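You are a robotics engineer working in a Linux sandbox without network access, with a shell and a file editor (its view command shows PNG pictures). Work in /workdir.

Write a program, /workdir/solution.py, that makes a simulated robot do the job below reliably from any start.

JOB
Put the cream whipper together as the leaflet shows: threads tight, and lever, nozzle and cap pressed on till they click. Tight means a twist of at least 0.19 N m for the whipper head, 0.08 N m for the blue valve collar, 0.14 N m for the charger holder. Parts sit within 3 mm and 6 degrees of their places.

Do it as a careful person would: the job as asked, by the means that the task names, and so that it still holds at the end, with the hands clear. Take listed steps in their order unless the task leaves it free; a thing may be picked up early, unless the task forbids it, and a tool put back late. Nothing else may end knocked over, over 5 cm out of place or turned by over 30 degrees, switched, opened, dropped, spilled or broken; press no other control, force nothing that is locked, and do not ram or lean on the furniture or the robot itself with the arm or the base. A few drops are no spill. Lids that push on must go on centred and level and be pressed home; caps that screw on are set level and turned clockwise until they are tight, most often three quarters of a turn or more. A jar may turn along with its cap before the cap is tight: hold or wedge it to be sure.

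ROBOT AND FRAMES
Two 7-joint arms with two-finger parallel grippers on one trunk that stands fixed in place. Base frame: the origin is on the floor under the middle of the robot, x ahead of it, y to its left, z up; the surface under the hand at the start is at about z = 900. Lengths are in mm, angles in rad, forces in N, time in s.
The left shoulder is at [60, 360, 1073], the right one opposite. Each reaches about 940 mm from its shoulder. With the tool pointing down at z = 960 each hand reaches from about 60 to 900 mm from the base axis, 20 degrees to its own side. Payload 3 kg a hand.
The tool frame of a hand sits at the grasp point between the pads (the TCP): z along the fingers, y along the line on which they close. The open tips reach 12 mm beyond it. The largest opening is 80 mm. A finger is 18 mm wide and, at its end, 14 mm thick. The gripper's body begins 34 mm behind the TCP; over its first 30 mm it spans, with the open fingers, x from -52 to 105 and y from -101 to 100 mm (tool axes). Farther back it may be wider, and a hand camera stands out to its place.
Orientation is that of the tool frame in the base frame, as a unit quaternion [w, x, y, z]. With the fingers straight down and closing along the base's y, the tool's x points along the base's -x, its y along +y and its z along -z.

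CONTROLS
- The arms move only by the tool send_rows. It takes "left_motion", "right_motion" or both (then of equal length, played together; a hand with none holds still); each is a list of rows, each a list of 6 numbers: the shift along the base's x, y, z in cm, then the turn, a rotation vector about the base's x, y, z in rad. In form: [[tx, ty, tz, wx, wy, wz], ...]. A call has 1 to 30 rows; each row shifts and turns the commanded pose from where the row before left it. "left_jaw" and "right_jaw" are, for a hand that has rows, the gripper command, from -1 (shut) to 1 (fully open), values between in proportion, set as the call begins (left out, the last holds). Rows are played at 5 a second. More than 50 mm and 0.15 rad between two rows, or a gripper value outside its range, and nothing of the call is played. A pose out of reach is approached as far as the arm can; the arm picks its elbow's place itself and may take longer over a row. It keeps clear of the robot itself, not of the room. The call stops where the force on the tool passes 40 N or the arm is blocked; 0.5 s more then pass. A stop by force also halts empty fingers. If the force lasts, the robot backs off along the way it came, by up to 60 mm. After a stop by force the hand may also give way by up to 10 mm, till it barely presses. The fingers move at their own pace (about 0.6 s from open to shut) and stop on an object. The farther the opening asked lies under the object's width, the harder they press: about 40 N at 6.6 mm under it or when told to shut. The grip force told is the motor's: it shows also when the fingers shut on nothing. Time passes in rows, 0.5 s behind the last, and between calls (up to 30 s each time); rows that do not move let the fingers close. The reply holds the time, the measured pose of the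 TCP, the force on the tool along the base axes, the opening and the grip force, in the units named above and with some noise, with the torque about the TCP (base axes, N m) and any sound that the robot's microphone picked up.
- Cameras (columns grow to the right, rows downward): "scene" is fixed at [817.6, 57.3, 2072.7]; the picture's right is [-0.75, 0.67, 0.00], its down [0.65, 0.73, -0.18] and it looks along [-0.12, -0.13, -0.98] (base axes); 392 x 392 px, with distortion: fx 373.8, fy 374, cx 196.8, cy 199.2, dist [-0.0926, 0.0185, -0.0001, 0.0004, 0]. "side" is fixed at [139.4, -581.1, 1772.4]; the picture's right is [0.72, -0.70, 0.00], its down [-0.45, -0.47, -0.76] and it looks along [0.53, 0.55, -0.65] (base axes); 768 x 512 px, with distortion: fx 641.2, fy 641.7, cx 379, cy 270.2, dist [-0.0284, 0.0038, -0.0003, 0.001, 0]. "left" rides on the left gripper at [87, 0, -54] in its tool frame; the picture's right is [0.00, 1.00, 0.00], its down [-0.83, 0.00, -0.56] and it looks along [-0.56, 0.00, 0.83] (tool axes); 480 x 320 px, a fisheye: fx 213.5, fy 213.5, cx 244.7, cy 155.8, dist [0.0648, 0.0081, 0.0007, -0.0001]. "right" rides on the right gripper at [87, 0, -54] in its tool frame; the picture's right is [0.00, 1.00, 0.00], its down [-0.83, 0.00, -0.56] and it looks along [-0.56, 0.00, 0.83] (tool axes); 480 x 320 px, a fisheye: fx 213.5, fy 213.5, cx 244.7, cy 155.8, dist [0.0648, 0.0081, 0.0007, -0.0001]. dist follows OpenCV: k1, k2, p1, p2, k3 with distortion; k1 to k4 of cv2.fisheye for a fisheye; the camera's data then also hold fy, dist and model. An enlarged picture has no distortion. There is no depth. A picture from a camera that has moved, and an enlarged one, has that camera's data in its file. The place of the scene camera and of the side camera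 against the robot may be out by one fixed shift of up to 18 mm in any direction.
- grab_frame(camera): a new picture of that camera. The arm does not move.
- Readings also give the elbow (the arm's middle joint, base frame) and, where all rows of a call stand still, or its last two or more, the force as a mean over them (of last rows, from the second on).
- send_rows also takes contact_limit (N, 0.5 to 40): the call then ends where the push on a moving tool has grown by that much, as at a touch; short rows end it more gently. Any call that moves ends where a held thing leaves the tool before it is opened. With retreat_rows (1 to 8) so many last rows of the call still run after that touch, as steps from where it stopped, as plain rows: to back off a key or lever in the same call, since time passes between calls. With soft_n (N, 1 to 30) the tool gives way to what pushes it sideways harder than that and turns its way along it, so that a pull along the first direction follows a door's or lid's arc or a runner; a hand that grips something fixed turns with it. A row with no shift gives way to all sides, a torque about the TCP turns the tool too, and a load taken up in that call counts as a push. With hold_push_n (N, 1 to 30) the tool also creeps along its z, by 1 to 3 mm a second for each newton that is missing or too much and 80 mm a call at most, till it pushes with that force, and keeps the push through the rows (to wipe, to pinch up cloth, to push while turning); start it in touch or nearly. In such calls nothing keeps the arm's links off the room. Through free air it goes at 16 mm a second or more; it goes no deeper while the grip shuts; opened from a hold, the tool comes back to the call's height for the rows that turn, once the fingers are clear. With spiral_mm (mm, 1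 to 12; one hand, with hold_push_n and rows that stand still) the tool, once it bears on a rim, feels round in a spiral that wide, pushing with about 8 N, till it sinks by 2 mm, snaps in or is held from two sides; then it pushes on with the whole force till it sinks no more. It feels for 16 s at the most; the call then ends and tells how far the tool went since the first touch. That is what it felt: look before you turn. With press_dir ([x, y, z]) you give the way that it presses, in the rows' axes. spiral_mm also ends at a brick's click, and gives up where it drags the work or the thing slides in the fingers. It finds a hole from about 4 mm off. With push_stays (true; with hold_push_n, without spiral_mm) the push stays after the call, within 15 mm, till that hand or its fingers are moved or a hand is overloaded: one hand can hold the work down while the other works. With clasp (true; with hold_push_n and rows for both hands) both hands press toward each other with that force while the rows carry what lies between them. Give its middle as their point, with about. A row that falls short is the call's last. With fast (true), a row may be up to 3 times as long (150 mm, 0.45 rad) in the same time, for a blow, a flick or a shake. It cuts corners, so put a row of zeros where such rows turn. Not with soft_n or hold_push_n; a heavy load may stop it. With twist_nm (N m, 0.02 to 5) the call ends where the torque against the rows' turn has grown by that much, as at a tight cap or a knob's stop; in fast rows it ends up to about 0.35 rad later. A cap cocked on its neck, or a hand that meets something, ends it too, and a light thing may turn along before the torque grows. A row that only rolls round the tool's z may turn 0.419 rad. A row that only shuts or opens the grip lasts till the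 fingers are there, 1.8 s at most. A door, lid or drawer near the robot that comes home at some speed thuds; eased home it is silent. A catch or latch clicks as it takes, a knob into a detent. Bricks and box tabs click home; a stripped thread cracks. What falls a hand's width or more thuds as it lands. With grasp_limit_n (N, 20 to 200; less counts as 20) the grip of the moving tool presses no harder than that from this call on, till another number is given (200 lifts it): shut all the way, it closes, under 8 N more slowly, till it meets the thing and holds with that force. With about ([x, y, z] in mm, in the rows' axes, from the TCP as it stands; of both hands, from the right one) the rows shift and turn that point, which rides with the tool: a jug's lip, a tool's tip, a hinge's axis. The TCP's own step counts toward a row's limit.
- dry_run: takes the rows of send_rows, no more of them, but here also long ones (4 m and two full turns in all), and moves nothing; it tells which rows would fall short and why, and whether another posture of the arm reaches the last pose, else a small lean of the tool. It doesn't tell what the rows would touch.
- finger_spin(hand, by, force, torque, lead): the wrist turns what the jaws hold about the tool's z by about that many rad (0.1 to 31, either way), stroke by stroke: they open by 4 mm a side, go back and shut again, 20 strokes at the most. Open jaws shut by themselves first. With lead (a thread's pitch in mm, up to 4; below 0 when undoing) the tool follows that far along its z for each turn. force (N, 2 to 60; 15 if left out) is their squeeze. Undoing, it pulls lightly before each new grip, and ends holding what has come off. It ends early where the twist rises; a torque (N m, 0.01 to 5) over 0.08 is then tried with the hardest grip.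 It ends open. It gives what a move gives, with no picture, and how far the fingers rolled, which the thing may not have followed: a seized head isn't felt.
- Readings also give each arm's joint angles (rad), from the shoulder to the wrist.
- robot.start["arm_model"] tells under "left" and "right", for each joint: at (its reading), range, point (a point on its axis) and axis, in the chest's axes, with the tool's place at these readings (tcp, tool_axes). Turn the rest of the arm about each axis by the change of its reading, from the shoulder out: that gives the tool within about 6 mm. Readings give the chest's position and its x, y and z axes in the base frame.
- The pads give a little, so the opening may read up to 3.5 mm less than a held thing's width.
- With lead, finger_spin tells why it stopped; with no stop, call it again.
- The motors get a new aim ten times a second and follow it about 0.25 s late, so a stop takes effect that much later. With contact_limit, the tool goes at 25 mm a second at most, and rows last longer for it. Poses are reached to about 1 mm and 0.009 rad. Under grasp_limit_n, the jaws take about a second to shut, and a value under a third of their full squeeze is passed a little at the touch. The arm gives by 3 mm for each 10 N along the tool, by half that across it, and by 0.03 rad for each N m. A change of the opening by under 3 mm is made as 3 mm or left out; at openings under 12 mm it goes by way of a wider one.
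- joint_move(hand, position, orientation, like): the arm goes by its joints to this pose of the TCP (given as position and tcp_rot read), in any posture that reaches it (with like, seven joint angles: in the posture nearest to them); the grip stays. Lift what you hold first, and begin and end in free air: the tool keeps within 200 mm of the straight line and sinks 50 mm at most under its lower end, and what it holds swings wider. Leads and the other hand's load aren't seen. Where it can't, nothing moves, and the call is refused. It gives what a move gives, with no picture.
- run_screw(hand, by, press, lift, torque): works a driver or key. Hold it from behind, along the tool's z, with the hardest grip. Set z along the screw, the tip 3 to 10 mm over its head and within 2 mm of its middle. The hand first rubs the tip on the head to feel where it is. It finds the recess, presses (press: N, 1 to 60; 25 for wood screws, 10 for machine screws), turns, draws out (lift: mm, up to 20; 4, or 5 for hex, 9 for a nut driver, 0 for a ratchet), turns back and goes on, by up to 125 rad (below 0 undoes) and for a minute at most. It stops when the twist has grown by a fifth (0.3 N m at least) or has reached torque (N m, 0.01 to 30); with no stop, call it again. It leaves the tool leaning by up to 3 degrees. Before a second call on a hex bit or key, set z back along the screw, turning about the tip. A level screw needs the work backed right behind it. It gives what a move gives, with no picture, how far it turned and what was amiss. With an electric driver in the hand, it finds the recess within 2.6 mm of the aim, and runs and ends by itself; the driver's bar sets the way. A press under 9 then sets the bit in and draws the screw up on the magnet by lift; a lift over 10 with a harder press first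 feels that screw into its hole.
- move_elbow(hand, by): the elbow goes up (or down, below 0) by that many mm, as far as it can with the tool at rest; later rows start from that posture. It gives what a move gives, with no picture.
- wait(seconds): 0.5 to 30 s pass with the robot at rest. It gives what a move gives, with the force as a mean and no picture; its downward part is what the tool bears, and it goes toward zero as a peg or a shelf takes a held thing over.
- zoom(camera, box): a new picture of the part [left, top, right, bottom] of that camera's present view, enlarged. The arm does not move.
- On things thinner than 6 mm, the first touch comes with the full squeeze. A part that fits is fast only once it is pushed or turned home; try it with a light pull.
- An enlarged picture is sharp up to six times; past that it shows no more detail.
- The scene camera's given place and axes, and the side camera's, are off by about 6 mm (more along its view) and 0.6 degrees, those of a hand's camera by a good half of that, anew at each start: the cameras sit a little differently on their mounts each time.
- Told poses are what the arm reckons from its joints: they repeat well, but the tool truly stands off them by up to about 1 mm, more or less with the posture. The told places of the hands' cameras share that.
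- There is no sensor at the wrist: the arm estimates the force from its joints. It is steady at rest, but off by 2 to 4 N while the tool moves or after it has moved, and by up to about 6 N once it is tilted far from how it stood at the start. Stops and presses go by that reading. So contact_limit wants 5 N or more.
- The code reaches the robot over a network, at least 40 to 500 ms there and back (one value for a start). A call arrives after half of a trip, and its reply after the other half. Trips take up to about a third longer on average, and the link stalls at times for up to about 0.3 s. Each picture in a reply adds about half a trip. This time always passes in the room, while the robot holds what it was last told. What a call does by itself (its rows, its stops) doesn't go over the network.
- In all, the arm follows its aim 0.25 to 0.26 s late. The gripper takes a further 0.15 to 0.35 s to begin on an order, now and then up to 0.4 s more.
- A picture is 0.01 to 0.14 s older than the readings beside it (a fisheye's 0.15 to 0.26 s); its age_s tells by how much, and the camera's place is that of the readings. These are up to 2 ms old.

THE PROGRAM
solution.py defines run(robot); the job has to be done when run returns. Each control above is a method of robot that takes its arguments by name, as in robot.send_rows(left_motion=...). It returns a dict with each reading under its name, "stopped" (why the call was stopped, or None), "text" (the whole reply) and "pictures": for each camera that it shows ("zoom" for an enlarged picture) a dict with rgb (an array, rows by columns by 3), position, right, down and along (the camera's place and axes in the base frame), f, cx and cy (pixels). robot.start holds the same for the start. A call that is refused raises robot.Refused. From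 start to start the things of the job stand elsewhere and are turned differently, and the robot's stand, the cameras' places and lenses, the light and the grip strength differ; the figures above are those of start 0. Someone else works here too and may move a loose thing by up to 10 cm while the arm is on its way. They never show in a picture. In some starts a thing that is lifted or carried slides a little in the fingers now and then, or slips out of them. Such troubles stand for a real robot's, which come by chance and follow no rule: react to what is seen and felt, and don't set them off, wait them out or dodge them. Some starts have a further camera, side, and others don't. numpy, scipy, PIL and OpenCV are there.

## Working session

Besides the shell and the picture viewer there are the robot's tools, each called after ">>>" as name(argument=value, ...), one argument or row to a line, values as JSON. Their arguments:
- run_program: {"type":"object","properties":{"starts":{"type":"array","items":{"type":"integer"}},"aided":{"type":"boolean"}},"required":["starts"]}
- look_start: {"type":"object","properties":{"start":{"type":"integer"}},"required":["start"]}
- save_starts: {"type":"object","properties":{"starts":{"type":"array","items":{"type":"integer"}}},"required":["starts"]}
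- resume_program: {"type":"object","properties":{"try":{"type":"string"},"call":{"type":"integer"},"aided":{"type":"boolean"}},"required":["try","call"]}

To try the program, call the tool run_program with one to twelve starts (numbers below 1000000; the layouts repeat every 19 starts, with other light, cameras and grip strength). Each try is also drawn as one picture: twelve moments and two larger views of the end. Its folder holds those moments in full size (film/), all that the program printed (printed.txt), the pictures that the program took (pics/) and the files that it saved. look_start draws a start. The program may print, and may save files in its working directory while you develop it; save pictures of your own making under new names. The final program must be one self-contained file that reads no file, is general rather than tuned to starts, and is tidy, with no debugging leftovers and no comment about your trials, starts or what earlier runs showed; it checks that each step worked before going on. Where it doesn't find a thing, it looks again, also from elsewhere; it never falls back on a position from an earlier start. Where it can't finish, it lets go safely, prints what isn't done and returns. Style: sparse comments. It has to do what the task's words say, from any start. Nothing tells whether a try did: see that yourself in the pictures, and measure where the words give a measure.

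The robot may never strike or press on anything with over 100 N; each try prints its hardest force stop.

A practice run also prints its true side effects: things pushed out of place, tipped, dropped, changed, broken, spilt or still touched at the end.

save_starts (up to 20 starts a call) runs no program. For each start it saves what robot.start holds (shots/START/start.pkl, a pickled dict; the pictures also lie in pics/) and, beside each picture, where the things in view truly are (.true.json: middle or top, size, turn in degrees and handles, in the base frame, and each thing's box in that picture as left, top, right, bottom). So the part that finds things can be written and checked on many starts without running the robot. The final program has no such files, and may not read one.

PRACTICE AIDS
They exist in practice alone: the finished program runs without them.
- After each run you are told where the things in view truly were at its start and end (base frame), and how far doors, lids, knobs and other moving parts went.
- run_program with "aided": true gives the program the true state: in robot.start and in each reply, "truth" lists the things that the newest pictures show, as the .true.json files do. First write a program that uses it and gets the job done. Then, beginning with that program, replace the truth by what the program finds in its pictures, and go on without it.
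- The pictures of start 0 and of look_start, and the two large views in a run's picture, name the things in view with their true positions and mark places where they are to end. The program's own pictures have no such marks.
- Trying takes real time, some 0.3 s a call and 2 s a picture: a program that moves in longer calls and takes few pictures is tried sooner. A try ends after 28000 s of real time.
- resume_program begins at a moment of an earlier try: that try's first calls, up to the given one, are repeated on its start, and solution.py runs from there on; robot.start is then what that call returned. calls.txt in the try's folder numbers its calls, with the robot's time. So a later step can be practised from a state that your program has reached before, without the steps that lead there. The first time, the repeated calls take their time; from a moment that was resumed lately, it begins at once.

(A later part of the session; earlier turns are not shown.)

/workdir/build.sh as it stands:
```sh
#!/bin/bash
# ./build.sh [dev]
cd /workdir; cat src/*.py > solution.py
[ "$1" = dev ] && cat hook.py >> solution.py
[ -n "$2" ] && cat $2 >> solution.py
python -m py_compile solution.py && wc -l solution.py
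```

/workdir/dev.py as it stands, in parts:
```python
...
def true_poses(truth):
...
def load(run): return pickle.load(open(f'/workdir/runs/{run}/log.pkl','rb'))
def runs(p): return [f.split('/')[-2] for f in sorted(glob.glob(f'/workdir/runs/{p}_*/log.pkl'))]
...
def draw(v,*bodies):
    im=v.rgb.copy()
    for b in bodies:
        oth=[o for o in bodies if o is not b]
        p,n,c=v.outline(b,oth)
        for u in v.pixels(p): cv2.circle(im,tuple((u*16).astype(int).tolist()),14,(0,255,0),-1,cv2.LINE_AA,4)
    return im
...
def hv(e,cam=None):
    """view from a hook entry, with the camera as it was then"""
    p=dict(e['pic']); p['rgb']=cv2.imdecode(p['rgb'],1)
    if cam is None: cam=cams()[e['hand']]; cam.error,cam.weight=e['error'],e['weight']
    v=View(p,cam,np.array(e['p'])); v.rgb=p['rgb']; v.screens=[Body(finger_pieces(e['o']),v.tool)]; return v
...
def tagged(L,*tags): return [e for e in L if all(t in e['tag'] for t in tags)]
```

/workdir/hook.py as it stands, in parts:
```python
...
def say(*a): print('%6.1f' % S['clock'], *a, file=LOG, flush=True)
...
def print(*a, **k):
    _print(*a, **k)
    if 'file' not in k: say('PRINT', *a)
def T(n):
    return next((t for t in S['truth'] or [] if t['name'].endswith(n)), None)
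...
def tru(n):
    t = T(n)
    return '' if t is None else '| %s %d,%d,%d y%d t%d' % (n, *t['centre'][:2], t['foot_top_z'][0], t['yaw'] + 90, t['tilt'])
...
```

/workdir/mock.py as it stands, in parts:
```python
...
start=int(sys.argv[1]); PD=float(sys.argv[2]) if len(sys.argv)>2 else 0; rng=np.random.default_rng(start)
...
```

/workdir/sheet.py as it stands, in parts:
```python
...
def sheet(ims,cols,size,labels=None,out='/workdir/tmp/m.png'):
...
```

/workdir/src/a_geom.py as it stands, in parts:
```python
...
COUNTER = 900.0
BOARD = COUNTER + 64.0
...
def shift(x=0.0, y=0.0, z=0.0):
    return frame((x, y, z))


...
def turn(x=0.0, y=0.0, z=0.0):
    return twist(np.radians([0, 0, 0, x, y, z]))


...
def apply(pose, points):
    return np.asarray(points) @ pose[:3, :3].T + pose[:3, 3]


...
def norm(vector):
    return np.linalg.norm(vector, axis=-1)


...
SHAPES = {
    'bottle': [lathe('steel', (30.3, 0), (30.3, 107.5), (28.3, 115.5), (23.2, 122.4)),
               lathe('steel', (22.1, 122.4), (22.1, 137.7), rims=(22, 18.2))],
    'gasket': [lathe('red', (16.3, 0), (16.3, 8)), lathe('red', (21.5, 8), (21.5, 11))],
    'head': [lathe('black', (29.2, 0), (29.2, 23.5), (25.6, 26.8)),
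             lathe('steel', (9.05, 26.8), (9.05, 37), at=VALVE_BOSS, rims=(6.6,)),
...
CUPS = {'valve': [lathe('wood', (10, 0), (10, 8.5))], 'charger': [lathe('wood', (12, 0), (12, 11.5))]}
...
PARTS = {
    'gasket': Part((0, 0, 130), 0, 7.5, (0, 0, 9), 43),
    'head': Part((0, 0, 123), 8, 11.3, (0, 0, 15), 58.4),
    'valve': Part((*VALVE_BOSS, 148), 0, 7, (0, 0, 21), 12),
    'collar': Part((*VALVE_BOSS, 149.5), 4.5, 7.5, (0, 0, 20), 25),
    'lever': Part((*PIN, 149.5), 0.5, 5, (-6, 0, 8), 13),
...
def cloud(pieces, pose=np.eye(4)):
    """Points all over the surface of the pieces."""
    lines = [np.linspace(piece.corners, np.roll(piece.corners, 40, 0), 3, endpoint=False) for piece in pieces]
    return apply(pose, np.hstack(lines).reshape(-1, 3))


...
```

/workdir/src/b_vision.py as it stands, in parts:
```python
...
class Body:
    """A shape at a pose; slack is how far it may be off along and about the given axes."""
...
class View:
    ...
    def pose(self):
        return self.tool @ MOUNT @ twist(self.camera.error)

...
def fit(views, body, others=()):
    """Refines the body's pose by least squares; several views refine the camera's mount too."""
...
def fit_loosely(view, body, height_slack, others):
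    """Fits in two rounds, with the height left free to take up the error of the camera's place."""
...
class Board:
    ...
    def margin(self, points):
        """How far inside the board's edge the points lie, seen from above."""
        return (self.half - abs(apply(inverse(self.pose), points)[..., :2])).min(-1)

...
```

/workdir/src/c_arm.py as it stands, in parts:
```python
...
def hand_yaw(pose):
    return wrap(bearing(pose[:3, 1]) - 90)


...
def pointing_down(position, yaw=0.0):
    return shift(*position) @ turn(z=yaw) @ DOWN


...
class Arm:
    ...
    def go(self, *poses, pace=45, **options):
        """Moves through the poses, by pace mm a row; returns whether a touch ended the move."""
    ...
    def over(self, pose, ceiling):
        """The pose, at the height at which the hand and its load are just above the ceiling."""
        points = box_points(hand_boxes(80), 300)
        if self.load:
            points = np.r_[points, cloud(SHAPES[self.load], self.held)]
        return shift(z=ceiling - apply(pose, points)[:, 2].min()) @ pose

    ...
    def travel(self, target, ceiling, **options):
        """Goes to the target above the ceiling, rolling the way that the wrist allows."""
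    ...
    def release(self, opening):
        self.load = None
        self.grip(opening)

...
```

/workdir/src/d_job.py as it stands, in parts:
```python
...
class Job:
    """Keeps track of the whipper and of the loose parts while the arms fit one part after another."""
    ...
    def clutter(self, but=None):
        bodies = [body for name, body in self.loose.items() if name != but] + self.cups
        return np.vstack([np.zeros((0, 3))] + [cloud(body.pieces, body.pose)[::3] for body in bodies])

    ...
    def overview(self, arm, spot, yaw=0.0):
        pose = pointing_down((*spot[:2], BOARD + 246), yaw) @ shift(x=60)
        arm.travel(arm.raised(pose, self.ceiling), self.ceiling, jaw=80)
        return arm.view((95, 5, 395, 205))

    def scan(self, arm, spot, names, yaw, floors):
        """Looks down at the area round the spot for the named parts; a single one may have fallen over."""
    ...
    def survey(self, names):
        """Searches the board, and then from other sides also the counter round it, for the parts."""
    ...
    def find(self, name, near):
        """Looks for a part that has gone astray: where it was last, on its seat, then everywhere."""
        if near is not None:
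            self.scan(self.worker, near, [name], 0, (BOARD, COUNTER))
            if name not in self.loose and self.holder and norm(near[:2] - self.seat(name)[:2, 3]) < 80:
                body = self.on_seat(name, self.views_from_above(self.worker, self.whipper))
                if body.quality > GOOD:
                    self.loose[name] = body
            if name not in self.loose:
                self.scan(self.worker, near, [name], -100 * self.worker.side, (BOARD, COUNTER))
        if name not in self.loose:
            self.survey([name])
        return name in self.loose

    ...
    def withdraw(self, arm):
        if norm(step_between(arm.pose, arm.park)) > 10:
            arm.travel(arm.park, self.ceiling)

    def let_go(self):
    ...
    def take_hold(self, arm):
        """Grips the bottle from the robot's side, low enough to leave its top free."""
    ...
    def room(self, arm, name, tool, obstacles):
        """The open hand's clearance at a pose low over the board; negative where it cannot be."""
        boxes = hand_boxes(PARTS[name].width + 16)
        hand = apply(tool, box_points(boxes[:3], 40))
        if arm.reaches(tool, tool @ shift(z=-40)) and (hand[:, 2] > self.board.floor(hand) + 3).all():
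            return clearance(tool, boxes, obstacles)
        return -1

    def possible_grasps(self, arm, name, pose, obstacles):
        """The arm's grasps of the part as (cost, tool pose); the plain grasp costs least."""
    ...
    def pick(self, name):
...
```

```bash
cd /workdir && cat > tmp/stage1.py <<'E'
# practice only: lay the parts on their sides with the hand, then photograph them
def lay(j, name, spot, yaw):
    arm = j.worker
    tool = arm.over(pointing_down(spot, yaw) @ turn(y=45), BOARD + 2)
    arm.travel(shift(z=25) @ tool, j.ceiling); arm.go(tool, pace=4, contact_limit=8)
    arm.release(PARTS[name].width + 12); arm.go(arm.pose @ shift(z=-40), pace=8)
    say('laid', name, 'yaw', yaw, tru(name))
def assemble(j):
    rng = np.random.default_rng(int(j.robot.start['left_position'][0] * 10))
    j.survey(list(SHAPES)); j.whipper = j.loose.pop('bottle')
    j.cups = [Body(CUPS[name], j.loose[name].pose) for name in CUPS if name in j.loose]
    j.take_hold(j.arms[1]); j.let_go()
    for name in ('valve', 'collar', 'charger', 'holder', 'nozzle', 'cap'):
        try:
            arm = j.arms[name not in ('valve', 'collar')]
            if arm is not j.worker: j.withdraw(j.worker)
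            j.worker = arm; pose = j.loose[name].pose
            obstacles = np.r_[j.clutter(but=name), cloud(j.whipper.pieces, j.whipper.pose)]
            want = np.sin(np.radians(18 if name == 'cap' else 6))
            tool = min(j.possible_grasps(arm, name, pose, obstacles), key=lambda g: abs(g[1][2, 0] + want) * 1000 + abs(hand_yaw(g[1])))[1]
            j.plan_pick = lambda n: tool; j.whipper.quality = 1
            j.pick(name)
            for i in range(500):
                spot = pose[:3, 3] + np.r_[rng.normal(0, 50, 2), 0]; yaw = rng.uniform(-180, 180)
                t = arm.over(pointing_down(spot, yaw) @ turn(y=45), BOARD + 4)
                if j.board.margin(spot) > 60 and norm(obstacles - spot).min() > 50 and j.room(arm, name, t, obstacles) > 5: break
            lay(j, name, spot, yaw)
            for y in (0, -100 * arm.side):
                got = j.loose.pop(name, None); j.scan(arm, spot + np.r_[rng.normal(0, 40, 2), 0], [name], y, (BOARD, COUNTER)); say('   ', tru(name))
                if got and name not in j.loose: j.loose[name] = got
        except Exception: say(traceback.format_exc())
    j.withdraw(j.worker); j.worker = j.arms[0]
    for a, o in ((0, .6), (1, 0), (1, -.6)):
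        j.overview(j.arms[a], apply(j.board.pose, (0, o * j.board.half[1], 0))); j.withdraw(j.arms[a])
Job.assemble = assemble
E
export PYTHONPATH=.:$PYTHONPATH OMP_NUM_THREADS=1 OPENBLAS_NUM_THREADS=1; ./build.sh dev tmp/stage1.py; python mock.py 4 > tmp/o4.txt 2>&1 &  python mock.py 1; wait; cat tmp/o4.txt; cut -c1-150 tmp/m1/log.txt | tail -50
```

```text
1396 solution.py
WARN reach right gasket [ 717.9 -176.  1187.5] ['assemble']
WARN hit holder gasket [ 702.2 -353.7 1008.5] ['assemble']
Not fitted: gasket, head, valve, collar, lever, charger, holder, nozzle, cap.
WARN reach left gasket [648.   71.6 996.2] ['assemble']
WARN hit holder gasket [ 748.1 -492.8 1021.3] ['assemble']
Not fitted: gasket, head, valve, collar, lever, charger, holder, nozzle, cap.
  28.5 inspect right q0.88 err [-0.  0. -0.] cam [-1.2  1.3  2.2  0.1  0.1  0.1]
  45.3 hold right q0.85 [ 658.  -60. 1019.] | bottle 660,-59,964 y0 t0
  72.2 gripped valve q0.88 skew 6 err [-0. -0. -0.] o 11.0 30
  88.8 laid valve yaw -151.9230314020037 | valve 680,171,965 y-151 t50
  96.8 scan left [629.8 159.1]
  96.8   found valve q1.00 err [ 0.7 -0.1 -2. ] tilt 51/true 51
  96.8     | valve 680,171,965 y-151 t50
 102.2 scan left [665.1 173.9]
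 102.2   found valve q1.00 err [-0.  -0.5 -2. ] tilt 49/true 51
 102.2     | valve 680,171,965 y-151 t50
 114.5 gripped collar q1.00 skew 6 err [ 0. -0. -0.] o 24.0 30
 127.7 laid collar yaw 67.41275361563291 | collar 667,224,966 y67 t50
 132.1 scan left [717.6 207.4]
 132.1     | collar 667,224,966 y67 t50
 137.5 scan left [650.2 171. ]
 137.5   found collar q0.62 err [-0.2 -0.9 -2. ] tilt 169/true 51
 137.5     | collar 667,224,966 y67 t50
 152.6 gripped charger q0.82 skew 6 err [-0.1 -0.  -0. ] o 17.0 30
 154.2 PRINT WARN reach right gasket [ 717.9 -176.  1187.5] ['assemble']
 165.2 laid charger yaw -52.84088676077941 | charger 692,-134,965 y-52 t51
 169.2 scan right [ 714.4 -138. ]
 169.2   found charger q1.00 err [-167.5   92.1   -1.9] tilt 20/true 51
 169.2     | charger 692,-134,965 y-52 t51
 175.1 scan right [ 664.  -102.2]
 175.1   found charger q0.95 err [-0.1  0.9 -1.9] tilt 51/true 51
 175.1     | charger 692,-134,965 y-52 t51
 187.5 gripped holder q1.00 skew 6 err [-0.  0. -0.] o 25.9 30
 201.1 laid holder yaw 95.66307951911284 | holder 774,-353,965 y95 t51
 206.1 scan right [ 755.  -424.8]
 206.1     | holder 774,-353,965 y95 t51
 212.0 scan right [ 749.9 -313.1]
 212.0     | holder 774,-353,965 y95 t51
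 224.8 gripped nozzle q1.00 skew 6 err [-0.2 -0.   0. ] o 17.9 30
 241.4 laid nozzle yaw 161.02325513122133 | nozzle 645,-262,965 y161 t51
 249.6 scan right [ 641.5 -293.9]
 249.6     | nozzle 645,-262,965 y161 t51
 257.0 scan right [ 620.9 -272.5]
 257.0   found nozzle q0.72 err [ 1.   7.6 -1.9] tilt 93/true 51
 257.0     | nozzle 645,-262,965 y161 t51
 269.3 gripped cap q1.00 skew 18 err [-0.1  0.  -0. ] o 18.1 30
 270.9 PRINT WARN hit holder gasket [ 702.2 -353.7 1008.5] ['assemble']
 282.3 laid cap yaw -53.244879023274535 | cap 698,-348,965 y-53 t63
 286.3 scan right [ 654.4 -393.7]
 286.3   found cap q0.98 err [ 2.2  0.7 -1.9] tilt 86/true 63
 286.3     | cap 698,-348,965 y-53 t63
 291.7 scan right [ 721.1 -378.9]
 291.7   found cap q0.78 err [-0.4  1.9 -1.9] tilt 89/true 63
 291.7     | cap 698,-348,965 y-53 t63
 316.6 PRINT Not fitted: gasket, head, valve, collar, lever, charger, holder, nozzle, cap.
 316.6 END | bottle 660,-59,964 y0 t0 | gasket 600,90,964 y0 t0 | head 730,95,964 y0 t0 | valve 680,171,965 y-151 t50 | collar 667,224,966 y67 t50 | l
```

>>> run_program(
  starts=[38,39,42,46,48,56],
  aided=true,
)

```text
start 38: the program ran to its end; ended at 246 s after 129 calls; force stops 0; side effects: none; picture: runs/014_start38/film.png
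truly, at the start (base frame, mm): whipper bottle middle [660.0, 40.0, 1033.0], turned -90.0 degrees; red gasket middle [600.0, 190.0, 969.0], turned -90.0 degrees; brass valve middle [600.0, 310.0, 977.0], turned -90.0 degrees; cream charger middle [745.0, -110.0, 997.0], turned -90.0 degrees; whipper head middle [730.0, 195.0, 982.0], turned -90.0 degrees; blue valve collar middle [730.0, 320.0, 983.0], turned -90.0 degrees; blue lever middle [601.0, -100.0, 972.0], turned -90.0 degrees; charger holder middle [745.0, -200.0, 1000.0], turned -90.0 degrees; white nozzle middle [615.0, -200.0, 986.0], turned -90.0 degrees; red nozzle cap middle [675.0, -280.0, 972.0], turned -90.0 degrees
truly, at the end (base frame, mm): whipper bottle middle [660.0, 40.0, 1033.0], turned -90.0 degrees; red gasket middle [600.0, 190.0, 969.0], turned -90.0 degrees; brass valve middle [654.0, 269.0, 970.0], turned 141.0 degrees; cream charger middle [716.0, -168.0, 973.0], turned -118.0 degrees; whipper head middle [730.0, 195.0, 982.0], turned -90.0 degrees; blue valve collar middle [741.0, 296.0, 976.0], turned 161.0 degrees; blue lever middle [601.0, -100.0, 972.0], turned -90.0 degrees; charger holder middle [745.0, -200.0, 1000.0], turned -90.0 degrees; white nozzle middle [623.0, -192.0, 973.0], turned 23.0 degrees; red nozzle cap middle [671.0, -279.0, 974.0], turned -150.0 degrees; kitchen scale tare button middle [664.0, 465.0, 919.0], slid to -0.0 (shut 0.0, open 2.0)
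truly, parts that move: dial turns from 0 (shut) to 355 (open) degrees: 0 at the start, 0 to 0 on the way, 0 at the end; kitchen scale tare button slides from 0 (shut) to 2 (open) mm: -0 at the start, -0 to -0 on the way, -0 at the end
Not fitted: gasket, head, valve, collar, lever, charger, holder, nozzle, cap.

start 39: the program ran to its end; ended at 323 s after 157 calls; force stops 0; side effects: none; picture: runs/014_start39/film.png
truly, at the start (base frame, mm): whipper bottle middle [660.0, -60.0, 1033.0], turned -90.0 degrees; red gasket middle [600.0, 90.0, 969.0], turned -90.0 degrees; brass valve middle [600.0, 210.0, 977.0], turned -90.0 degrees; cream charger middle [745.0, -210.0, 997.0], turned -90.0 degrees; whipper head middle [730.0, 95.0, 982.0], turned -90.0 degrees; blue valve collar middle [730.0, 220.0, 983.0], turned -90.0 degrees; blue lever middle [601.0, -200.0, 972.0], turned -90.0 degrees; charger holder middle [745.0, -300.0, 1000.0], turned -90.0 degrees; white nozzle middle [615.0, -300.0, 986.0], turned -90.0 degrees; red nozzle cap middle [675.0, -380.0, 972.0], turned -90.0 degrees; pastry board middle [685.0, -60.0, 938.0], turned -90.0 degrees
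truly, at the end (base frame, mm): whipper bottle middle [660.0, -60.0, 1033.0], turned -90.0 degrees; red gasket middle [600.0, 90.0, 969.0], turned -90.0 degrees; brass valve middle [691.0, 264.0, 970.0], turned -17.0 degrees; cream charger middle [830.0, -222.0, 909.0], turned -60.0 degrees; whipper head middle [730.0, 95.0, 982.0], turned -90.0 degrees; blue valve collar middle [720.0, 200.0, 976.0], turned -37.0 degrees; blue lever middle [601.0, -200.0, 972.0], turned -90.0 degrees; charger holder middle [736.0, -287.0, 977.0], turned 5.0 degrees; white nozzle middle [665.0, -277.0, 973.0], turned 27.0 degrees; red nozzle cap middle [594.0, -408.0, 972.0], turned -172.0 degrees; kitchen scale tare button middle [664.0, 365.0, 919.0], slid to -0.0 (shut 0.0, open 2.0); silicone spatula middle [590.0, 620.0, 906.0], turned -90.0 degrees
truly, parts that move: kitchen scale tare button slides from 0 (shut) to 2 (open) mm: -0 at the start, -0 to -0 on the way, -0 at the end; dial turns from 0 (shut) to 355 (open) degrees: 0 at the start, 0 to 0 on the way, 0 at the end
Not fitted: gasket, head, valve, collar, lever, charger, holder, nozzle, cap.

start 42: the program ran to its end; ended at 302 s after 135 calls; force stops 0; side effects: none; picture: runs/014_start42/film.png
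truly, at the start (base frame, mm): whipper bottle middle [710.0, -160.0, 1033.0], turned -90.0 degrees; red gasket middle [650.0, -10.0, 969.0], turned -90.0 degrees; brass valve middle [650.0, 110.0, 977.0], turned -90.0 degrees; cream charger middle [795.0, -310.0, 997.0], turned -90.0 degrees; whipper head middle [780.0, -5.0, 982.0], turned -90.0 degrees; blue valve collar middle [780.0, 120.0, 983.0], turned -90.0 degrees; blue lever middle [651.0, -300.0, 972.0], turned -90.0 degrees; charger holder middle [795.0, -400.0, 1000.0], turned -90.0 degrees; white nozzle middle [665.0, -400.0, 986.0], turned -90.0 degrees; red nozzle cap middle [725.0, -480.0, 972.0], turned -90.0 degrees
truly, at the end (base frame, mm): whipper bottle middle [710.0, -159.0, 1033.0], turned -90.0 degrees; red gasket middle [650.0, -10.0, 969.0], turned -90.0 degrees; brass valve middle [729.0, 73.0, 970.0], turned 122.0 degrees; cream charger middle [788.0, -335.0, 973.0], turned -139.0 degrees; whipper head middle [780.0, -5.0, 982.0], turned -90.0 degrees; blue valve collar middle [750.0, 147.0, 976.0], turned 82.0 degrees; blue lever middle [651.0, -300.0, 972.0], turned -90.0 degrees; charger holder middle [795.0, -400.0, 1000.0], turned -90.0 degrees; white nozzle middle [628.0, -456.0, 973.0], turned 41.0 degrees; red nozzle cap middle [745.0, -482.0, 972.0], turned -169.0 degrees; silicone spatula middle [640.0, 520.0, 906.0], turned -90.0 degrees
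truly, parts that move: dial turns from 0 (shut) to 355 (open) degrees: 0 at the start, 0 to 0 on the way, 0 at the end; kitchen scale tare button slides from 0 (shut) to 2 (open) mm: -0 at the start, -0 to -0 on the way, -0 at the end
Not fitted: gasket, head, valve, collar, lever, charger, holder, nozzle, cap.

start 46: the program ran to its end; ended at 295 s after 140 calls; force stops 0; side effects: whipper collar on the floor; picture: runs/014_start46/film.png
truly, at the start (base frame, mm): whipper bottle middle [660.0, -160.0, 1033.0], turned -90.0 degrees; red gasket middle [600.0, -10.0, 969.0], turned -90.0 degrees; brass valve middle [600.0, 110.0, 977.0], turned -90.0 degrees; cream charger middle [745.0, -310.0, 997.0], turned -90.0 degrees; whipper head middle [730.0, -5.0, 982.0], turned -90.0 degrees; blue valve collar middle [730.0, 120.0, 983.0], turned -90.0 degrees; blue lever middle [601.0, -300.0, 972.0], turned -90.0 degrees; charger holder middle [745.0, -400.0, 1000.0], turned -90.0 degrees; white nozzle middle [615.0, -400.0, 986.0], turned -90.0 degrees; red nozzle cap middle [675.0, -480.0, 972.0], turned -90.0 degrees; kitchen scale tare button middle [664.0, 265.0, 919.0], slid to -0.0 (shut 0.0, open 2.0)
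truly, at the end (base frame, mm): whipper bottle middle [660.0, -160.0, 1033.0], turned -90.0 degrees; red gasket middle [600.0, -10.0, 969.0], turned -90.0 degrees; brass valve middle [662.0, 124.0, 970.0], turned 177.0 degrees; cream charger middle [676.0, -263.0, 973.0], turned -157.0 degrees; whipper head middle [730.0, -5.0, 982.0], turned -90.0 degrees; blue valve collar middle [192.0, 450.0, 12.0], turned 51.0 degrees; blue lever middle [601.0, -300.0, 972.0], turned -90.0 degrees; charger holder middle [716.0, -399.0, 977.0], turned -23.0 degrees; white nozzle middle [586.0, -399.0, 973.0], turned -5.0 degrees; red nozzle cap middle [624.0, -477.0, 972.0], turned -90.0 degrees; silicone spatula middle [590.0, 520.0, 906.0], turned -90.0 degrees; kitchen scale tare button middle [664.0, 265.0, 919.0], slid to -0.0 (shut 0.0, open 2.0)
truly, parts that move: kitchen scale tare button slides from 0 (shut) to 2 (open) mm: -0 at the start, -0 to -0 on the way, -0 at the end; dial turns from 0 (shut) to 355 (open) degrees: 0 at the start, 0 to 0 on the way, 0 at the end
Stopped: it slipped out of the fingers.
Not fitted: gasket, head, valve, collar, lever, charger, holder, nozzle, cap.

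start 48: the program ran to its end; ended at 295 s after 134 calls; force stops 0; side effects: none; picture: runs/014_start48/film.png
truly, at the start (base frame, mm): whipper bottle middle [710.0, -10.0, 1033.0], turned -90.0 degrees; red gasket middle [650.0, 140.0, 969.0], turned -90.0 degrees; brass valve middle [650.0, 260.0, 977.0], turned -90.0 degrees; cream charger middle [795.0, -160.0, 997.0], turned -90.0 degrees; whipper head middle [780.0, 145.0, 982.0], turned -90.0 degrees; blue valve collar middle [780.0, 270.0, 983.0], turned -90.0 degrees; blue lever middle [651.0, -150.0, 972.0], turned -90.0 degrees; charger holder middle [795.0, -250.0, 1000.0], turned -90.0 degrees; white nozzle middle [665.0, -250.0, 986.0], turned -90.0 degrees; red nozzle cap middle [725.0, -330.0, 972.0], turned -90.0 degrees; kitchen scale tare button middle [714.0, 415.0, 919.0], slid to -0.0 (shut 0.0, open 2.0)
truly, at the end (base frame, mm): whipper bottle middle [710.0, -10.0, 1033.0], turned -90.0 degrees; red gasket middle [650.0, 140.0, 969.0], turned -90.0 degrees; brass valve middle [627.0, 321.0, 970.0], turned 109.0 degrees; cream charger middle [12.0, -168.0, 55.0], turned -77.0 degrees; whipper head middle [780.0, 145.0, 982.0], turned -90.0 degrees; blue valve collar middle [716.0, 291.0, 976.0], turned -37.0 degrees; blue lever middle [651.0, -150.0, 972.0], turned -90.0 degrees; charger holder middle [795.0, -250.0, 1000.0], turned -90.0 degrees; white nozzle middle [636.0, -279.0, 973.0], turned 79.0 degrees; red nozzle cap middle [755.0, -305.0, 972.0], turned -153.0 degrees; kitchen scale tare button middle [714.0, 415.0, 919.0], slid to -0.0 (shut 0.0, open 2.0)
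truly, parts that move: kitchen scale tare button slides from 0 (shut) to 2 (open) mm: -0 at the start, -0 to -0 on the way, -0 at the end; dial turns from 0 (shut) to 355 (open) degrees: 0 at the start, 0 to 0 on the way, 0 at the end
Not fitted: gasket, head, valve, collar, lever, charger, holder, nozzle, cap.

start 56: the program ran to its end; ended at 347 s after 143 calls; force stops 0; side effects: whipper collar on the floor; picture: runs/014_start56/film.png
truly, at the start (base frame, mm): whipper bottle middle [660.0, -110.0, 1033.0], turned -90.0 degrees; red gasket middle [600.0, 40.0, 969.0], turned -90.0 degrees; brass valve middle [600.0, 160.0, 977.0], turned -90.0 degrees; cream charger middle [745.0, -260.0, 997.0], turned -90.0 degrees; whipper head middle [730.0, 45.0, 982.0], turned -90.0 degrees; blue valve collar middle [730.0, 170.0, 983.0], turned -90.0 degrees; blue lever middle [601.0, -250.0, 972.0], turned -90.0 degrees; charger holder middle [745.0, -350.0, 1000.0], turned -90.0 degrees; white nozzle middle [615.0, -350.0, 986.0], turned -90.0 degrees; red nozzle cap middle [675.0, -430.0, 972.0], turned -90.0 degrees; pastry board middle [685.0, -110.0, 938.0], turned -90.0 degrees; kitchen scale tare button middle [664.0, 315.0, 919.0], slid to -0.0 (shut 0.0, open 2.0)
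truly, at the end (base frame, mm): whipper bottle middle [660.0, -109.0, 1033.0], turned -90.0 degrees; red gasket middle [600.0, 40.0, 969.0], turned -90.0 degrees; brass valve middle [653.0, 130.0, 970.0], turned 46.0 degrees; cream charger middle [688.0, -271.0, 973.0], turned 67.0 degrees; whipper head middle [730.0, 45.0, 982.0], turned -90.0 degrees; blue valve collar middle [-588.0, 1079.0, 12.0], turned -146.0 degrees; blue lever middle [601.0, -250.0, 972.0], turned -90.0 degrees; charger holder middle [763.0, -392.0, 977.0], turned -5.0 degrees; white nozzle middle [595.0, -372.0, 973.0], turned 62.0 degrees; red nozzle cap middle [694.0, -431.0, 972.0], turned 17.0 degrees; silicone spatula middle [590.0, 570.0, 906.0], turned -90.0 degrees; kitchen scale tare button middle [664.0, 315.0, 919.0], slid to -0.0 (shut 0.0, open 2.0)
truly, parts that move: kitchen scale tare button slides from 0 (shut) to 2 (open) mm: -0 at the start, -0 to -0 on the way, -0 at the end; dial turns from 0 (shut) to 355 (open) degrees: 0 at the start, 0 to 0 on the way, 0 at the end
Stopped: it slipped out of the fingers.
Not fitted: gasket, head, valve, collar, lever, charger, holder, nozzle, cap.
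```

```bash
cd /workdir; for s in 38 46; do grep -v "^ *File\|^    \|^Trace" runs/014_start$s/log.txt | awk '$1>19 || /Error|Setback/' | grep -v " scan " | cut -c1-170; echo; done
```

```text
  24.3 inspect right q0.61 err [ 0.   0.4 -0. ] cam [-2.3 -1.2 -3.1 -0.3  0.1  0.2]
  42.8 hold right q0.47 [ 658.1   40.3 1018.9] | bottle 660,40,964 y0 t0
  67.8 gripped valve q0.53 skew 6 err [-0.4 -0.2 -0. ] o 10.8 39.0
  82.6 laid valve yaw -129.01611894925205 | valve 654,269,963 y231 t90
  88.8   found valve q0.75 err [-1.3 -0.1  1. ] tilt 72/true 90
  88.8     | valve 654,269,963 y231 t90
  94.9   found valve q0.72 err [ 0. -1.  1.] tilt 91/true 90
  94.9     | valve 654,269,963 y231 t90
 108.0 gripped collar q0.60 skew 6 err [-0.2 -0.5 -0.1] o 23.8 38.8
 121.0 laid collar yaw -108.20788083908316 | collar 741,296,961 y251 t90
 126.1   found collar q0.97 err [-0.7  0.4  3. ] tilt 94/true 90
 126.1     | collar 741,296,961 y251 t90
 131.5   found collar q0.99 err [-0.5 -0.3  3. ] tilt 91/true 90
 131.5     | collar 741,296,961 y251 t90
 146.6 gripped charger q0.85 skew 6 err [-0.6 -0.2 -0. ] o 17.3 39.0
 150.7     travel/go [ 716.5  -95.9 1190.7] F [-1.8  0.1 -2. ] o 17.3 39.1 | gasket 600,190,964 y0 t0 right hand out of reach, approached as far as the arm can: row 10 (r
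 150.7 Traceback (most recent call last):
<run_path>.Setback: the right arm fell short (None)
 154.0 Traceback (most recent call last):
<run_path>.Setback: it slipped out of the fingers
 163.0 gripped nozzle q0.84 skew 6 err [-0.7  0.4 -0.1] o 18.0 39.3
 177.1 laid nozzle yaw 114.45572992322491 | nozzle 623,-192,960 y113 t92
 182.5   found nozzle q0.99 err [-0.6  0.1  4. ] tilt 90/true 92
 182.5     | nozzle 623,-192,960 y113 t92
 188.6   found nozzle q0.97 err [-0.6 -1.9  4. ] tilt 92/true 92
 188.6     | nozzle 623,-192,960 y113 t92
 201.8 gripped cap q0.78 skew 18 err [-1.2 -0.3 -0.1] o 18.0 39.2
 214.1 laid cap yaw -59.761866633549985 | cap 671,-279,964 y-60 t90
 218.0   found cap q1.00 err [-1.7  0.5  0. ] tilt 90/true 90
 218.0     | cap 671,-279,964 y-60 t90
 223.1   found cap q0.94 err [-1.1 -1.8  0. ] tilt 92/true 90
 223.1     | cap 671,-279,964 y-60 t90
 245.6 PRINT Not fitted: gasket, head, valve, collar, lever, charger, holder, nozzle, cap.
 245.6 END | bottle 660,40,964 y0 t0 | gasket 600,190,964 y0 t0 | head 730,195,964 y0 t0 | valve 654,269,963 y231 t90 | collar 741,296,961 y251 t90 | lever 601,-100,964 y

  22.0   found cap q1.00 err [-2.6 -2.1  0. ]
  33.3 inspect right q0.70 err [ 0.2 -0.1 -0. ] cam [ 0.2  1.4  2.7  0.  -0.  -0. ]
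  53.6 hold right q0.40 [ 657.7 -160.2 1018.5] | bottle 660,-160,964 y0 t0
  82.3 gripped valve q0.65 skew 6 err [-0.1  0.1 -0. ] o 10.6 41.6
  96.1 laid valve yaw -93.31893172850286 | valve 662,124,964 y267 t90
 101.1   found valve q0.63 err [ 0.3 -0.3  0. ] tilt 88/true 90
 101.1     | valve 662,124,964 y267 t90
 107.9   found valve q0.74 err [-0.3  0.2  0. ] tilt 91/true 90
 107.9     | valve 662,124,964 y267 t90
 122.6 gripped collar q0.79 skew 6 err [ 0.5  0.1 -0.1] o 23.8 42.1
 127.5     travel/go [ 739.1  114.6 1168.8] F [ 0.9 -0.6  2.3] o 23.8 42.0 | gasket 600,-10,964 y0 t0 left hand out of reach, approached as far as the arm can: row 13 (ro
 127.5 Traceback (most recent call last):
<run_path>.Setback: the left arm fell short (None)
 143.0 gripped charger q0.33 skew 6 err [-0.7 -1.  -0. ] o 17.2 41.8
 155.9 laid charger yaw -66.52402502581407 | charger 676,-263,964 y-67 t90
 160.3   found charger q0.77 err [-1.1 -1.2  0. ] tilt 93/true 90
 160.3     | charger 676,-263,964 y-67 t90
 167.0     | charger 676,-263,964 y-67 t90
 183.6 gripped holder q0.98 skew 6 err [-0.  -1.1 -0. ] o 25.7 42.1
 196.4 laid holder yaw 67.02112932097296 | holder 716,-399,964 y67 t90
 200.5   found holder q0.94 err [-1. -1.  0.] tilt 90/true 90
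 200.5     | holder 716,-399,964 y67 t90
 206.4   found holder q0.88 err [ 0.1 -1.8  0. ] tilt 91/true 90
 206.4     | holder 716,-399,964 y67 t90
 221.2 gripped nozzle q0.75 skew 6 err [ 0.5 -0.4 -0.1] o 17.8 42.1
 234.5 laid nozzle yaw 84.80526204628723 | nozzle 586,-399,963 y85 t92
 239.3   found nozzle q1.00 err [-0.6 -0.6  1. ] tilt 93/true 92
 239.3     | nozzle 586,-399,963 y85 t92
 245.2   found nozzle q1.00 err [ 0.6 -0.6  1. ] tilt 91/true 92
 245.2     | nozzle 586,-399,963 y85 t92
 259.4 gripped cap q1.00 skew 18 err [ 0.5 -0.4 -0.1] o 17.8 41.3
 271.7 laid cap yaw -1.3959833017803192 | cap 624,-477,964 y0 t180
 275.1   found cap q1.00 err [0.9 0.3 0. ] tilt 0/true 180
 275.1     | cap 624,-477,964 y0 t180
 281.0   found cap q0.99 err [-0.  -0.5  0. ] tilt 180/true 180
 281.0     | cap 624,-477,964 y0 t180
 291.8     travel/go [ 618.    74.3 1209.3] F [0.8 0.5 1.3] o 79.9 0.1 | gasket 600,-10,964 y0 t0 heard: thud, thud, thud
 291.8 PRINT Stopped: it slipped out of the fingers.
 295.1 PRINT Not fitted: gasket, head, valve, collar, lever, charger, holder, nozzle, cap.
 295.1 END | bottle 660,-160,964 y0 t0 | gasket 600,-10,964 y0 t0 | head 730,-5,964 y0 t0 | valve 662,124,964 y267 t90 | collar 192,450,-5 y141 t90 | lever 601,-300,964 y
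```

```bash
cd /workdir && grep -h "gripped\|hold r" runs/014_*/log.txt | cut -c8-90 | awk '{printf "%s; ", $0} END{print ""}' | sed 's/  */ /g; s/gripped //g; s/ o [0-9.]* [0-9.]*//g'; grep -h "reach\|Setback\|Error\|limit" runs/014_*/log.txt | grep -v raise | cut -c1-260; for s in 39 42 48 56; do echo $s; awk '$1>60' runs/014_start$s/log.txt | grep "laid\|found" | cut -c8-100; done
```

```text
hold right q0.47 [ 658.1 40.3 1018.9] | bottle 660,40,964 y0 t0; valve q0.53 skew 6 err [-0.4 -0.2 -0. ]; collar q0.60 skew 6 err [-0.2 -0.5 -0.1]; charger q0.85 skew 6 err [-0.6 -0.2 -0. ]; nozzle q0.84 skew 6 err [-0.7 0.4 -0.1]; cap q0.78 skew 18 err [-1.2 -0.3 -0.1]; hold right q0.49 [ 658.5 -60.2 1020.1] | bottle 660,-60,964 y0 t0; valve q0.57 skew 6 err [-0. 1. -0.]; collar q0.88 skew 6 err [-0.2 0.4 -0.1]; charger q0.43 skew 6 err [-0.7 -0.7 -0. ]; holder q0.99 skew 6 err [-0.8 -0.6 -0. ]; nozzle q0.86 skew 6 err [-0. -0.1 -0.1]; cap q1.00 skew 18 err [-0.1 -0.8 -0. ]; hold right q0.55 [ 708.4 -159.3 1018.7] | bottle 710,-159,964 y0 t0; valve q0.65 skew 6 err [ 0.7 -0.3 -0. ]; collar q0.90 skew 6 err [ 1. 0.1 -0. ]; charger q0.86 skew 6 err [ 0. 0.4 -0. ]; nozzle q0.69 skew 6 err [ 0.4 -0.1 -0. ]; cap q1.00 skew 18 err [-0.2 0. -0. ]; hold right q0.40 [ 657.7 -160.2 1018.5] | bottle 660,-160,964 y0 t0; valve q0.65 skew 6 err [-0.1 0.1 -0. ]; collar q0.79 skew 6 err [ 0.5 0.1 -0.1]; charger q0.33 skew 6 err [-0.7 -1. -0. ]; holder q0.98 skew 6 err [-0. -1.1 -0. ]; nozzle q0.75 skew 6 err [ 0.5 -0.4 -0.1]; cap q1.00 skew 18 err [ 0.5 -0.4 -0.1]; hold right q0.51 [ 708. -10.2 1018.7] | bottle 710,-10,964 y0 t0; valve q0.62 skew 6 err [ 0.5 0.5 -0. ]; collar q0.87 skew 6 err [ 0.9 1.1 -0.1]; charger q0.82 skew 6 err [ 0.4 0. -0. ]; nozzle q0.75 skew 6 err [ 0.1 0.1 -0.1]; cap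 q1.00 skew 18 err [ 0. -0.6 -0.1]; hold right q0.46 [ 657.4 -109. 1018.8] | bottle 660,-109,964 y0 t0; valve q0.66 skew 6 err [ 0.1 0.5 -0. ]; collar q0.87 skew 6 err [ 1.1 -0.3 -0. ]; charger q0.87 skew 6 err [ 0.2 0.6 -0. ]; holder q0.92 skew 6 err [-1.1 0.9 -0.1]; nozzle q0.79 skew 6 err [ 0.2 0.3 -0.1]; cap q1.00 skew 18 err [ 0.3 0.6 -0. ]; 
 150.7     travel/go [ 716.5  -95.9 1190.7] F [-1.8  0.1 -2. ] o 17.3 39.1 | gasket 600,190,964 y0 t0 right hand out of reach, approached as far as the arm can: row 10 (row 10: the arm is stretched; short by 8.0 
    arm.travel(shift(z=25) @ tool, j.ceiling); arm.go(tool, pace=4, contact_limit=8)
<run_path>.Setback: the right arm fell short (None)
<run_path>.Setback: it slipped out of the fingers
 188.8     travel/go [ 782.8 -302.3 1193.4] F [ 1.   1.1 -0.9] o 17.3 41.1 | gasket 650,-10,964 y0 t0 right hand out of reach, approached as far as the arm can: row 9 (row 9: the arm is stretched; short by 5.0 mm
    arm.travel(shift(z=25) @ tool, j.ceiling); arm.go(tool, pace=4, contact_limit=8)
<run_path>.Setback: the right arm fell short (None)
<run_path>.Setback: it slipped out of the fingers
 127.5     travel/go [ 739.1  114.6 1168.8] F [ 0.9 -0.6  2.3] o 23.8 42.0 | gasket 600,-10,964 y0 t0 left hand out of reach, approached as far as the arm can: row 13 (row 13: the arm is stretched; short by 3.0 m
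    arm.travel(shift(z=25) @ tool, j.ceiling); arm.go(tool, pace=4, contact_limit=8)
<run_path>.Setback: the left arm fell short (None)
 182.0     travel/go [ 605.4 -188.  1164.6] F [-0.1  0.1  0.3] o 17.2 41.0 | gasket 650,140,964 y0 t0 right hand out of reach, approached as far as the arm can: row 16 (row 16: the arm is stretched; short by 28.0
    arm.travel(shift(z=25) @ tool, j.ceiling); arm.go(tool, pace=4, contact_limit=8)
<run_path>.Setback: the right arm fell short (None)
<run_path>.Setback: it slipped out of the fingers
 151.6     travel/go [ 724.2  176.9 1170.2] F [0.1 0.3 0.4] o 24.0 26.4 | gasket 600,40,964 y0 t0 left hand out of reach, approached as far as the arm can: row 12 (row 12: joint 1 at its end (1 is at the shou
    arm.travel(shift(z=25) @ tool, j.ceiling); arm.go(tool, pace=4, contact_limit=8)
<run_path>.Setback: the left arm fell short (None)
 241.5     travel/go [ 759.6 -369.4 1173.8] F [ 1.5 -0.2  0.4] o 80.0 0.0 | gasket 600,40,964 y0 t0 right hand out of reach, approached as far as the arm can: row 8 (row 8: the arm is stretched; short by 4.0 mm
<run_path>.Setback: the right arm fell short (None)
39
laid valve yaw 72.86882450640769 | valve 691,264,964 y73 t90
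  found valve q0.74 err [0.9 1.1 0. ] tilt 90/true 90
  found valve q0.93 err [-0.2 -0.5  0. ] tilt 89/true 90
laid collar yaw 51.642377700143186 | collar 720,200,963 y53 t90
  found collar q1.00 err [0.3 0.9 1. ] tilt 91/true 90
  found collar q0.99 err [ 0.2 -0.2  1. ] tilt 90/true 90
laid charger yaw -176.27932881926878 | charger 830,-222,896 y30 t90
laid holder yaw 95.19308070864662 | holder 736,-287,964 y95 t90
  found holder q0.98 err [-0.5 -0.   0. ] tilt 89/true 90
  found holder q0.79 err [-0.2 -3.2  0. ] tilt 95/true 90
laid nozzle yaw 117.7024889407943 | nozzle 665,-277,963 y117 t92
  found nozzle q0.89 err [-1.7 -0.8  1. ] tilt 89/true 92
  found nozzle q0.99 err [-0.3 -1.3  1. ] tilt 90/true 92
laid cap yaw -81.96912229244771 | cap 594,-408,964 y-82 t180
  found cap q1.00 err [0.6 0.  0. ] tilt 0/true 180
  found cap q1.00 err [-0.5  0.9  0. ] tilt 0/true 180
42
laid valve yaw -147.70482344439844 | valve 729,73,964 y212 t90
  found valve q0.69 err [0.8 0.2 0. ] tilt 89/true 90
  found valve q0.72 err [-0.1  1.1  0. ] tilt 93/true 90
laid collar yaw 172.2282051426643 | collar 750,147,964 y172 t90
  found collar q0.95 err [0.5 0.5 0. ] tilt 90/true 90
  found collar q0.84 err [0.7 0.6 0. ] tilt 94/true 90
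laid nozzle yaw 131.00165651986174 | nozzle 628,-456,962 y131 t92
  found nozzle q0.92 err [-0.5  0.8  2. ] tilt 91/true 92
  found nozzle q0.99 err [ 0.8 -0.4  2. ] tilt 92/true 92
laid cap yaw -79.7044468242445 | cap 745,-482,964 y-79 t180
  found cap q1.00 err [1.4 0.4 0. ] tilt 0/true 180
  found cap q1.00 err [ 0.4 -0.7  0. ] tilt 179/true 180
48
laid valve yaw -160.65501082070375 | valve 627,321,964 y199 t90
  found valve q0.75 err [1.6 1.9 0. ] tilt 89/true 90
  found valve q0.71 err [1.8 3.7 0. ] tilt 45/true 90
laid collar yaw 52.3654066386363 | collar 716,291,964 y53 t90
  found collar q0.99 err [0.8 1.5 0. ] tilt 92/true 90
  found collar q0.83 err [0.5 0.7 0. ] tilt 90/true 90
laid nozzle yaw 168.87892505860475 | nozzle 636,-279,963 y169 t92
  found nozzle q0.93 err [-0.4  0.   1. ] tilt 90/true 92
  found nozzle q0.97 err [-0.1 -1.1  1. ] tilt 92/true 92
laid cap yaw -63.16324789302011 | cap 755,-305,964 y-63 t180
  found cap q1.00 err [ 0.  -0.5  0. ] tilt 0/true 180
  found cap q1.00 err [-0.1 -1.2  0. ] tilt 178/true 180
56
laid valve yaw 136.29148902343468 | valve 653,130,963 y136 t90
  found valve q0.56 err [ 0.4 -0.6  1. ] tilt 90/true 90
  found valve q0.60 err [ 0.1 -0.8  1. ] tilt 90/true 90
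laid charger yaw 157.01270946824053 | charger 688,-271,964 y157 t90
  found charger q0.62 err [-1.2 -1.   0. ] tilt 91/true 90
laid holder yaw 84.52989758444801 | holder 763,-392,964 y85 t90
laid nozzle yaw 152.2939795275845 | nozzle 595,-372,963 y152 t92
  found nozzle q0.88 err [-1.4  0.7  1. ] tilt 89/true 92
  found nozzle q0.91 err [-0.6 -1.   1. ] tilt 91/true 92
laid cap yaw 106.94288974843755 | cap 694,-431,964 y107 t180
  found cap q0.99 err [0.8 1.8 0. ] tilt 0/true 180
  found cap q1.00 err [-0.6 -0.3  0. ] tilt 179/true 180
```

```bash
cd /workdir && export PYTHONPATH=.:$PYTHONPATH OMP_NUM_THREADS=1 OPENBLAS_NUM_THREADS=1; cat sheet.py; cat kin.py; tail -5 runs/014_start48/calls.txt | cut -c1-300; python - <<'E'
from dev import *
ims=[]
for r in runs('014'):
    L=load(r)
    e=[e for e in tagged(L,'take_hold') if 'inspect' not in e['tag']][0]; v=hv(e)
    b=fit([v],Body(SHAPES['bottle'],e['whipper']))
    qs=[fit([v],Body(SHAPES['bottle'],shift(*d)@e['whipper'])).quality for d in ((20,0),(-20,0),(0,20),(0,-60),(50,0),(0,60),(40,40))]
    print(r,'%.2f'%b.quality,b.offset[:2],np.array(qs))
    if len(ims)<2: ims.append(draw(v,b))
for r in ('014_start39','014_start46'):
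    L=load(r)
    P=[e for e in tagged(L,'pick') if 'views_from_above' not in e['tag']]
    for e,n in list(zip(P,('valve','collar','charger')))[::2]:
        v=hv(e); T=true_poses(e['truth']); cup=[Body(CUPS[n],e['loose'][n])]
        b=fit([v],Body(SHAPES[n],e['loose'][n],(5,5,0,0,0,0)),cup); b2=fit_loosely(v,Body(SHAPES[n],e['loose'][n],(5,5,0,0,0,0)),2,cup)
        print(r,n,b.quality,b.pose[:3,3]-T[n][:3,3],b2.quality,b2.pose[:3,3]-T[n][:3,3],e['loose'][n][:3,3]-T[n][:3,3],e['error']*np.repeat([1,57],3)); ims.append(draw(v,b))
sheet(ims,3,400)
E
```

```text
import pickle,cv2,numpy as np
def sheet(ims,cols,size,labels=None,out='/workdir/tmp/m.png'):
    o=[]
    for i,im in enumerate(ims):
        im=cv2.resize(np.ascontiguousarray(im[::-1,::-1]),(size,size),interpolation=cv2.INTER_AREA)
        if labels: cv2.putText(im,labels[i],(3,13),0,0.45,(0,255,0),1)
        o.append(im)
    while len(o)%cols: o.append(o[0]*0)
    cv2.imwrite(out,np.vstack([np.hstack(o[i:i+cols]) for i in range(0,len(o),cols)])[...,::-1])
from base0 import *
class Kin:
    def __init__(s,start,h):
        m=start['arm_model'][h]; s.at=np.array(m['at']); s.rng=np.array(m['range']); o=np.array(start['chest position'])
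        s.pt=np.array(m['point'])+o; s.ax=np.array(m['axis']); s.tcp=np.array(m['tcp'])+o; s.R=np.array(m['tool_axes']).T
    def fk(s,q):
        R=np.eye(3); t=np.zeros(3); P=[];A=[]
        for i in range(7):
            P.append(R@s.pt[i]+t); A.append(R@s.ax[i])
            Q=Rot.from_rotvec(s.ax[i]*(q[i]-s.at[i])).as_matrix(); t=t+R@(s.pt[i]-Q@s.pt[i]); R=R@Q
        return R@s.tcp+t,R@s.R,np.array(P),np.array(A)
    def ik(s,p,R,q):
        q=np.array(q,float)
        for it in range(120):
            p0,R0,P,A=s.fk(q); e=np.r_[(p-p0)/300,Rot.from_matrix(R@R0.T).as_rotvec()]
            J=np.vstack([np.cross(A,p0-P).T/300,A.T]); Ji=J.T@np.linalg.inv(J@J.T+1e-3*np.eye(6))
            u=(q-s.rng.mean(1))/(np.ptp(s.rng,axis=1)/2)
            d=Ji@e-(0.3 if it<100 else 0)*(np.eye(7)-Ji@J)@(u**5); q=np.clip(q+d*min(1,0.3/abs(d).max()),s.rng[:,0],s.rng[:,1])
        return q,np.linalg.norm(e)
SIDE=np.array([[0,0,1],[0,-1,0],[1,0,0.]])
if __name__=='__main__':
    st=pickle.load(open('shots/0/start.pkl','rb')); np.set_printoptions(precision=2)
    for h in('right','left'):
        k=Kin(st,h)
        for b in((660,40),(660,-160),(710,-160)):
          for psi in (-15,0,15):
            R=Rz(psi if h=='right' else -psi)@SIDE
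            for q5 in(-2,):
                q,e=k.ik(np.array([*b,1012]),R,[0.3,0.5,0.2,1.9,q5,1.0,0.5])
                P=k.fk(q)[2]; print(h,b,psi,q,round(e,3),'elbow',P[3].round(),'wrist',P[4].round())
130 284.8 s zoom
131 288.7 s send_rows
132 291.7 s send_rows
133 292.0 s zoom
134 295.2 s send_rows
014_start38 0.47 [ 1.87 -0.86] [0.25 0.22 0.08 0.18 0.19 0.09 0.07]
014_start39 0.49 [0.3 0.1] [0.27 0.27 0.07 0.18 0.03 0.17 0.08]
014_start42 0.55 [ 0.58 -1.7 ] [0.21 0.23 0.08 0.24 0.06 0.19 0.07]
014_start46 0.40 [ 0.48 -0.6 ] [0.19 0.19 0.06 0.18 0.2  0.18 0.08]
014_start48 0.51 [ 0.25 -0.07] [0.34 0.19 0.13 0.22 0.19 0.2  0.09]
014_start56 0.46 [ 0.76 -0.82] [0.33 0.17 0.08 0.18 0.14 0.21 0.08]
014_start39 valve 0.855251141552511 [ 3.42 -1.85  0.  ] 0.9258873419504262 [ 1.08 -1.82  1.92] [ 1.04 -1.78  0.  ] [0. 0. 0. 0. 0. 0.]
014_start39 charger 0.4305665775931336 [-0.69 -0.32  0.  ] 0.5173609644828671 [-0.26 -0.29 -2.65] [ 6.19 -1.74  0.  ] [-2.68 -2.92  1.28  0.2   0.17  0.18]
014_start46 valve 0.966367616089305 [-2.26 -0.15 -0.  ] 0.9882585836721902 [-1.83 -0.15 -0.37] [-3.74  0.17  0.  ] [0. 0. 0. 0. 0. 0.]
014_start46 charger 0.32705967540902464 [-0.88 -0.48 -0.  ] 0.5451293362449829 [-0.23 -0.47  0.5 ] [-1.34 -2.71  0.  ] [ 0.22  1.42  2.66  0.03 -0.04 -0.05]
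```

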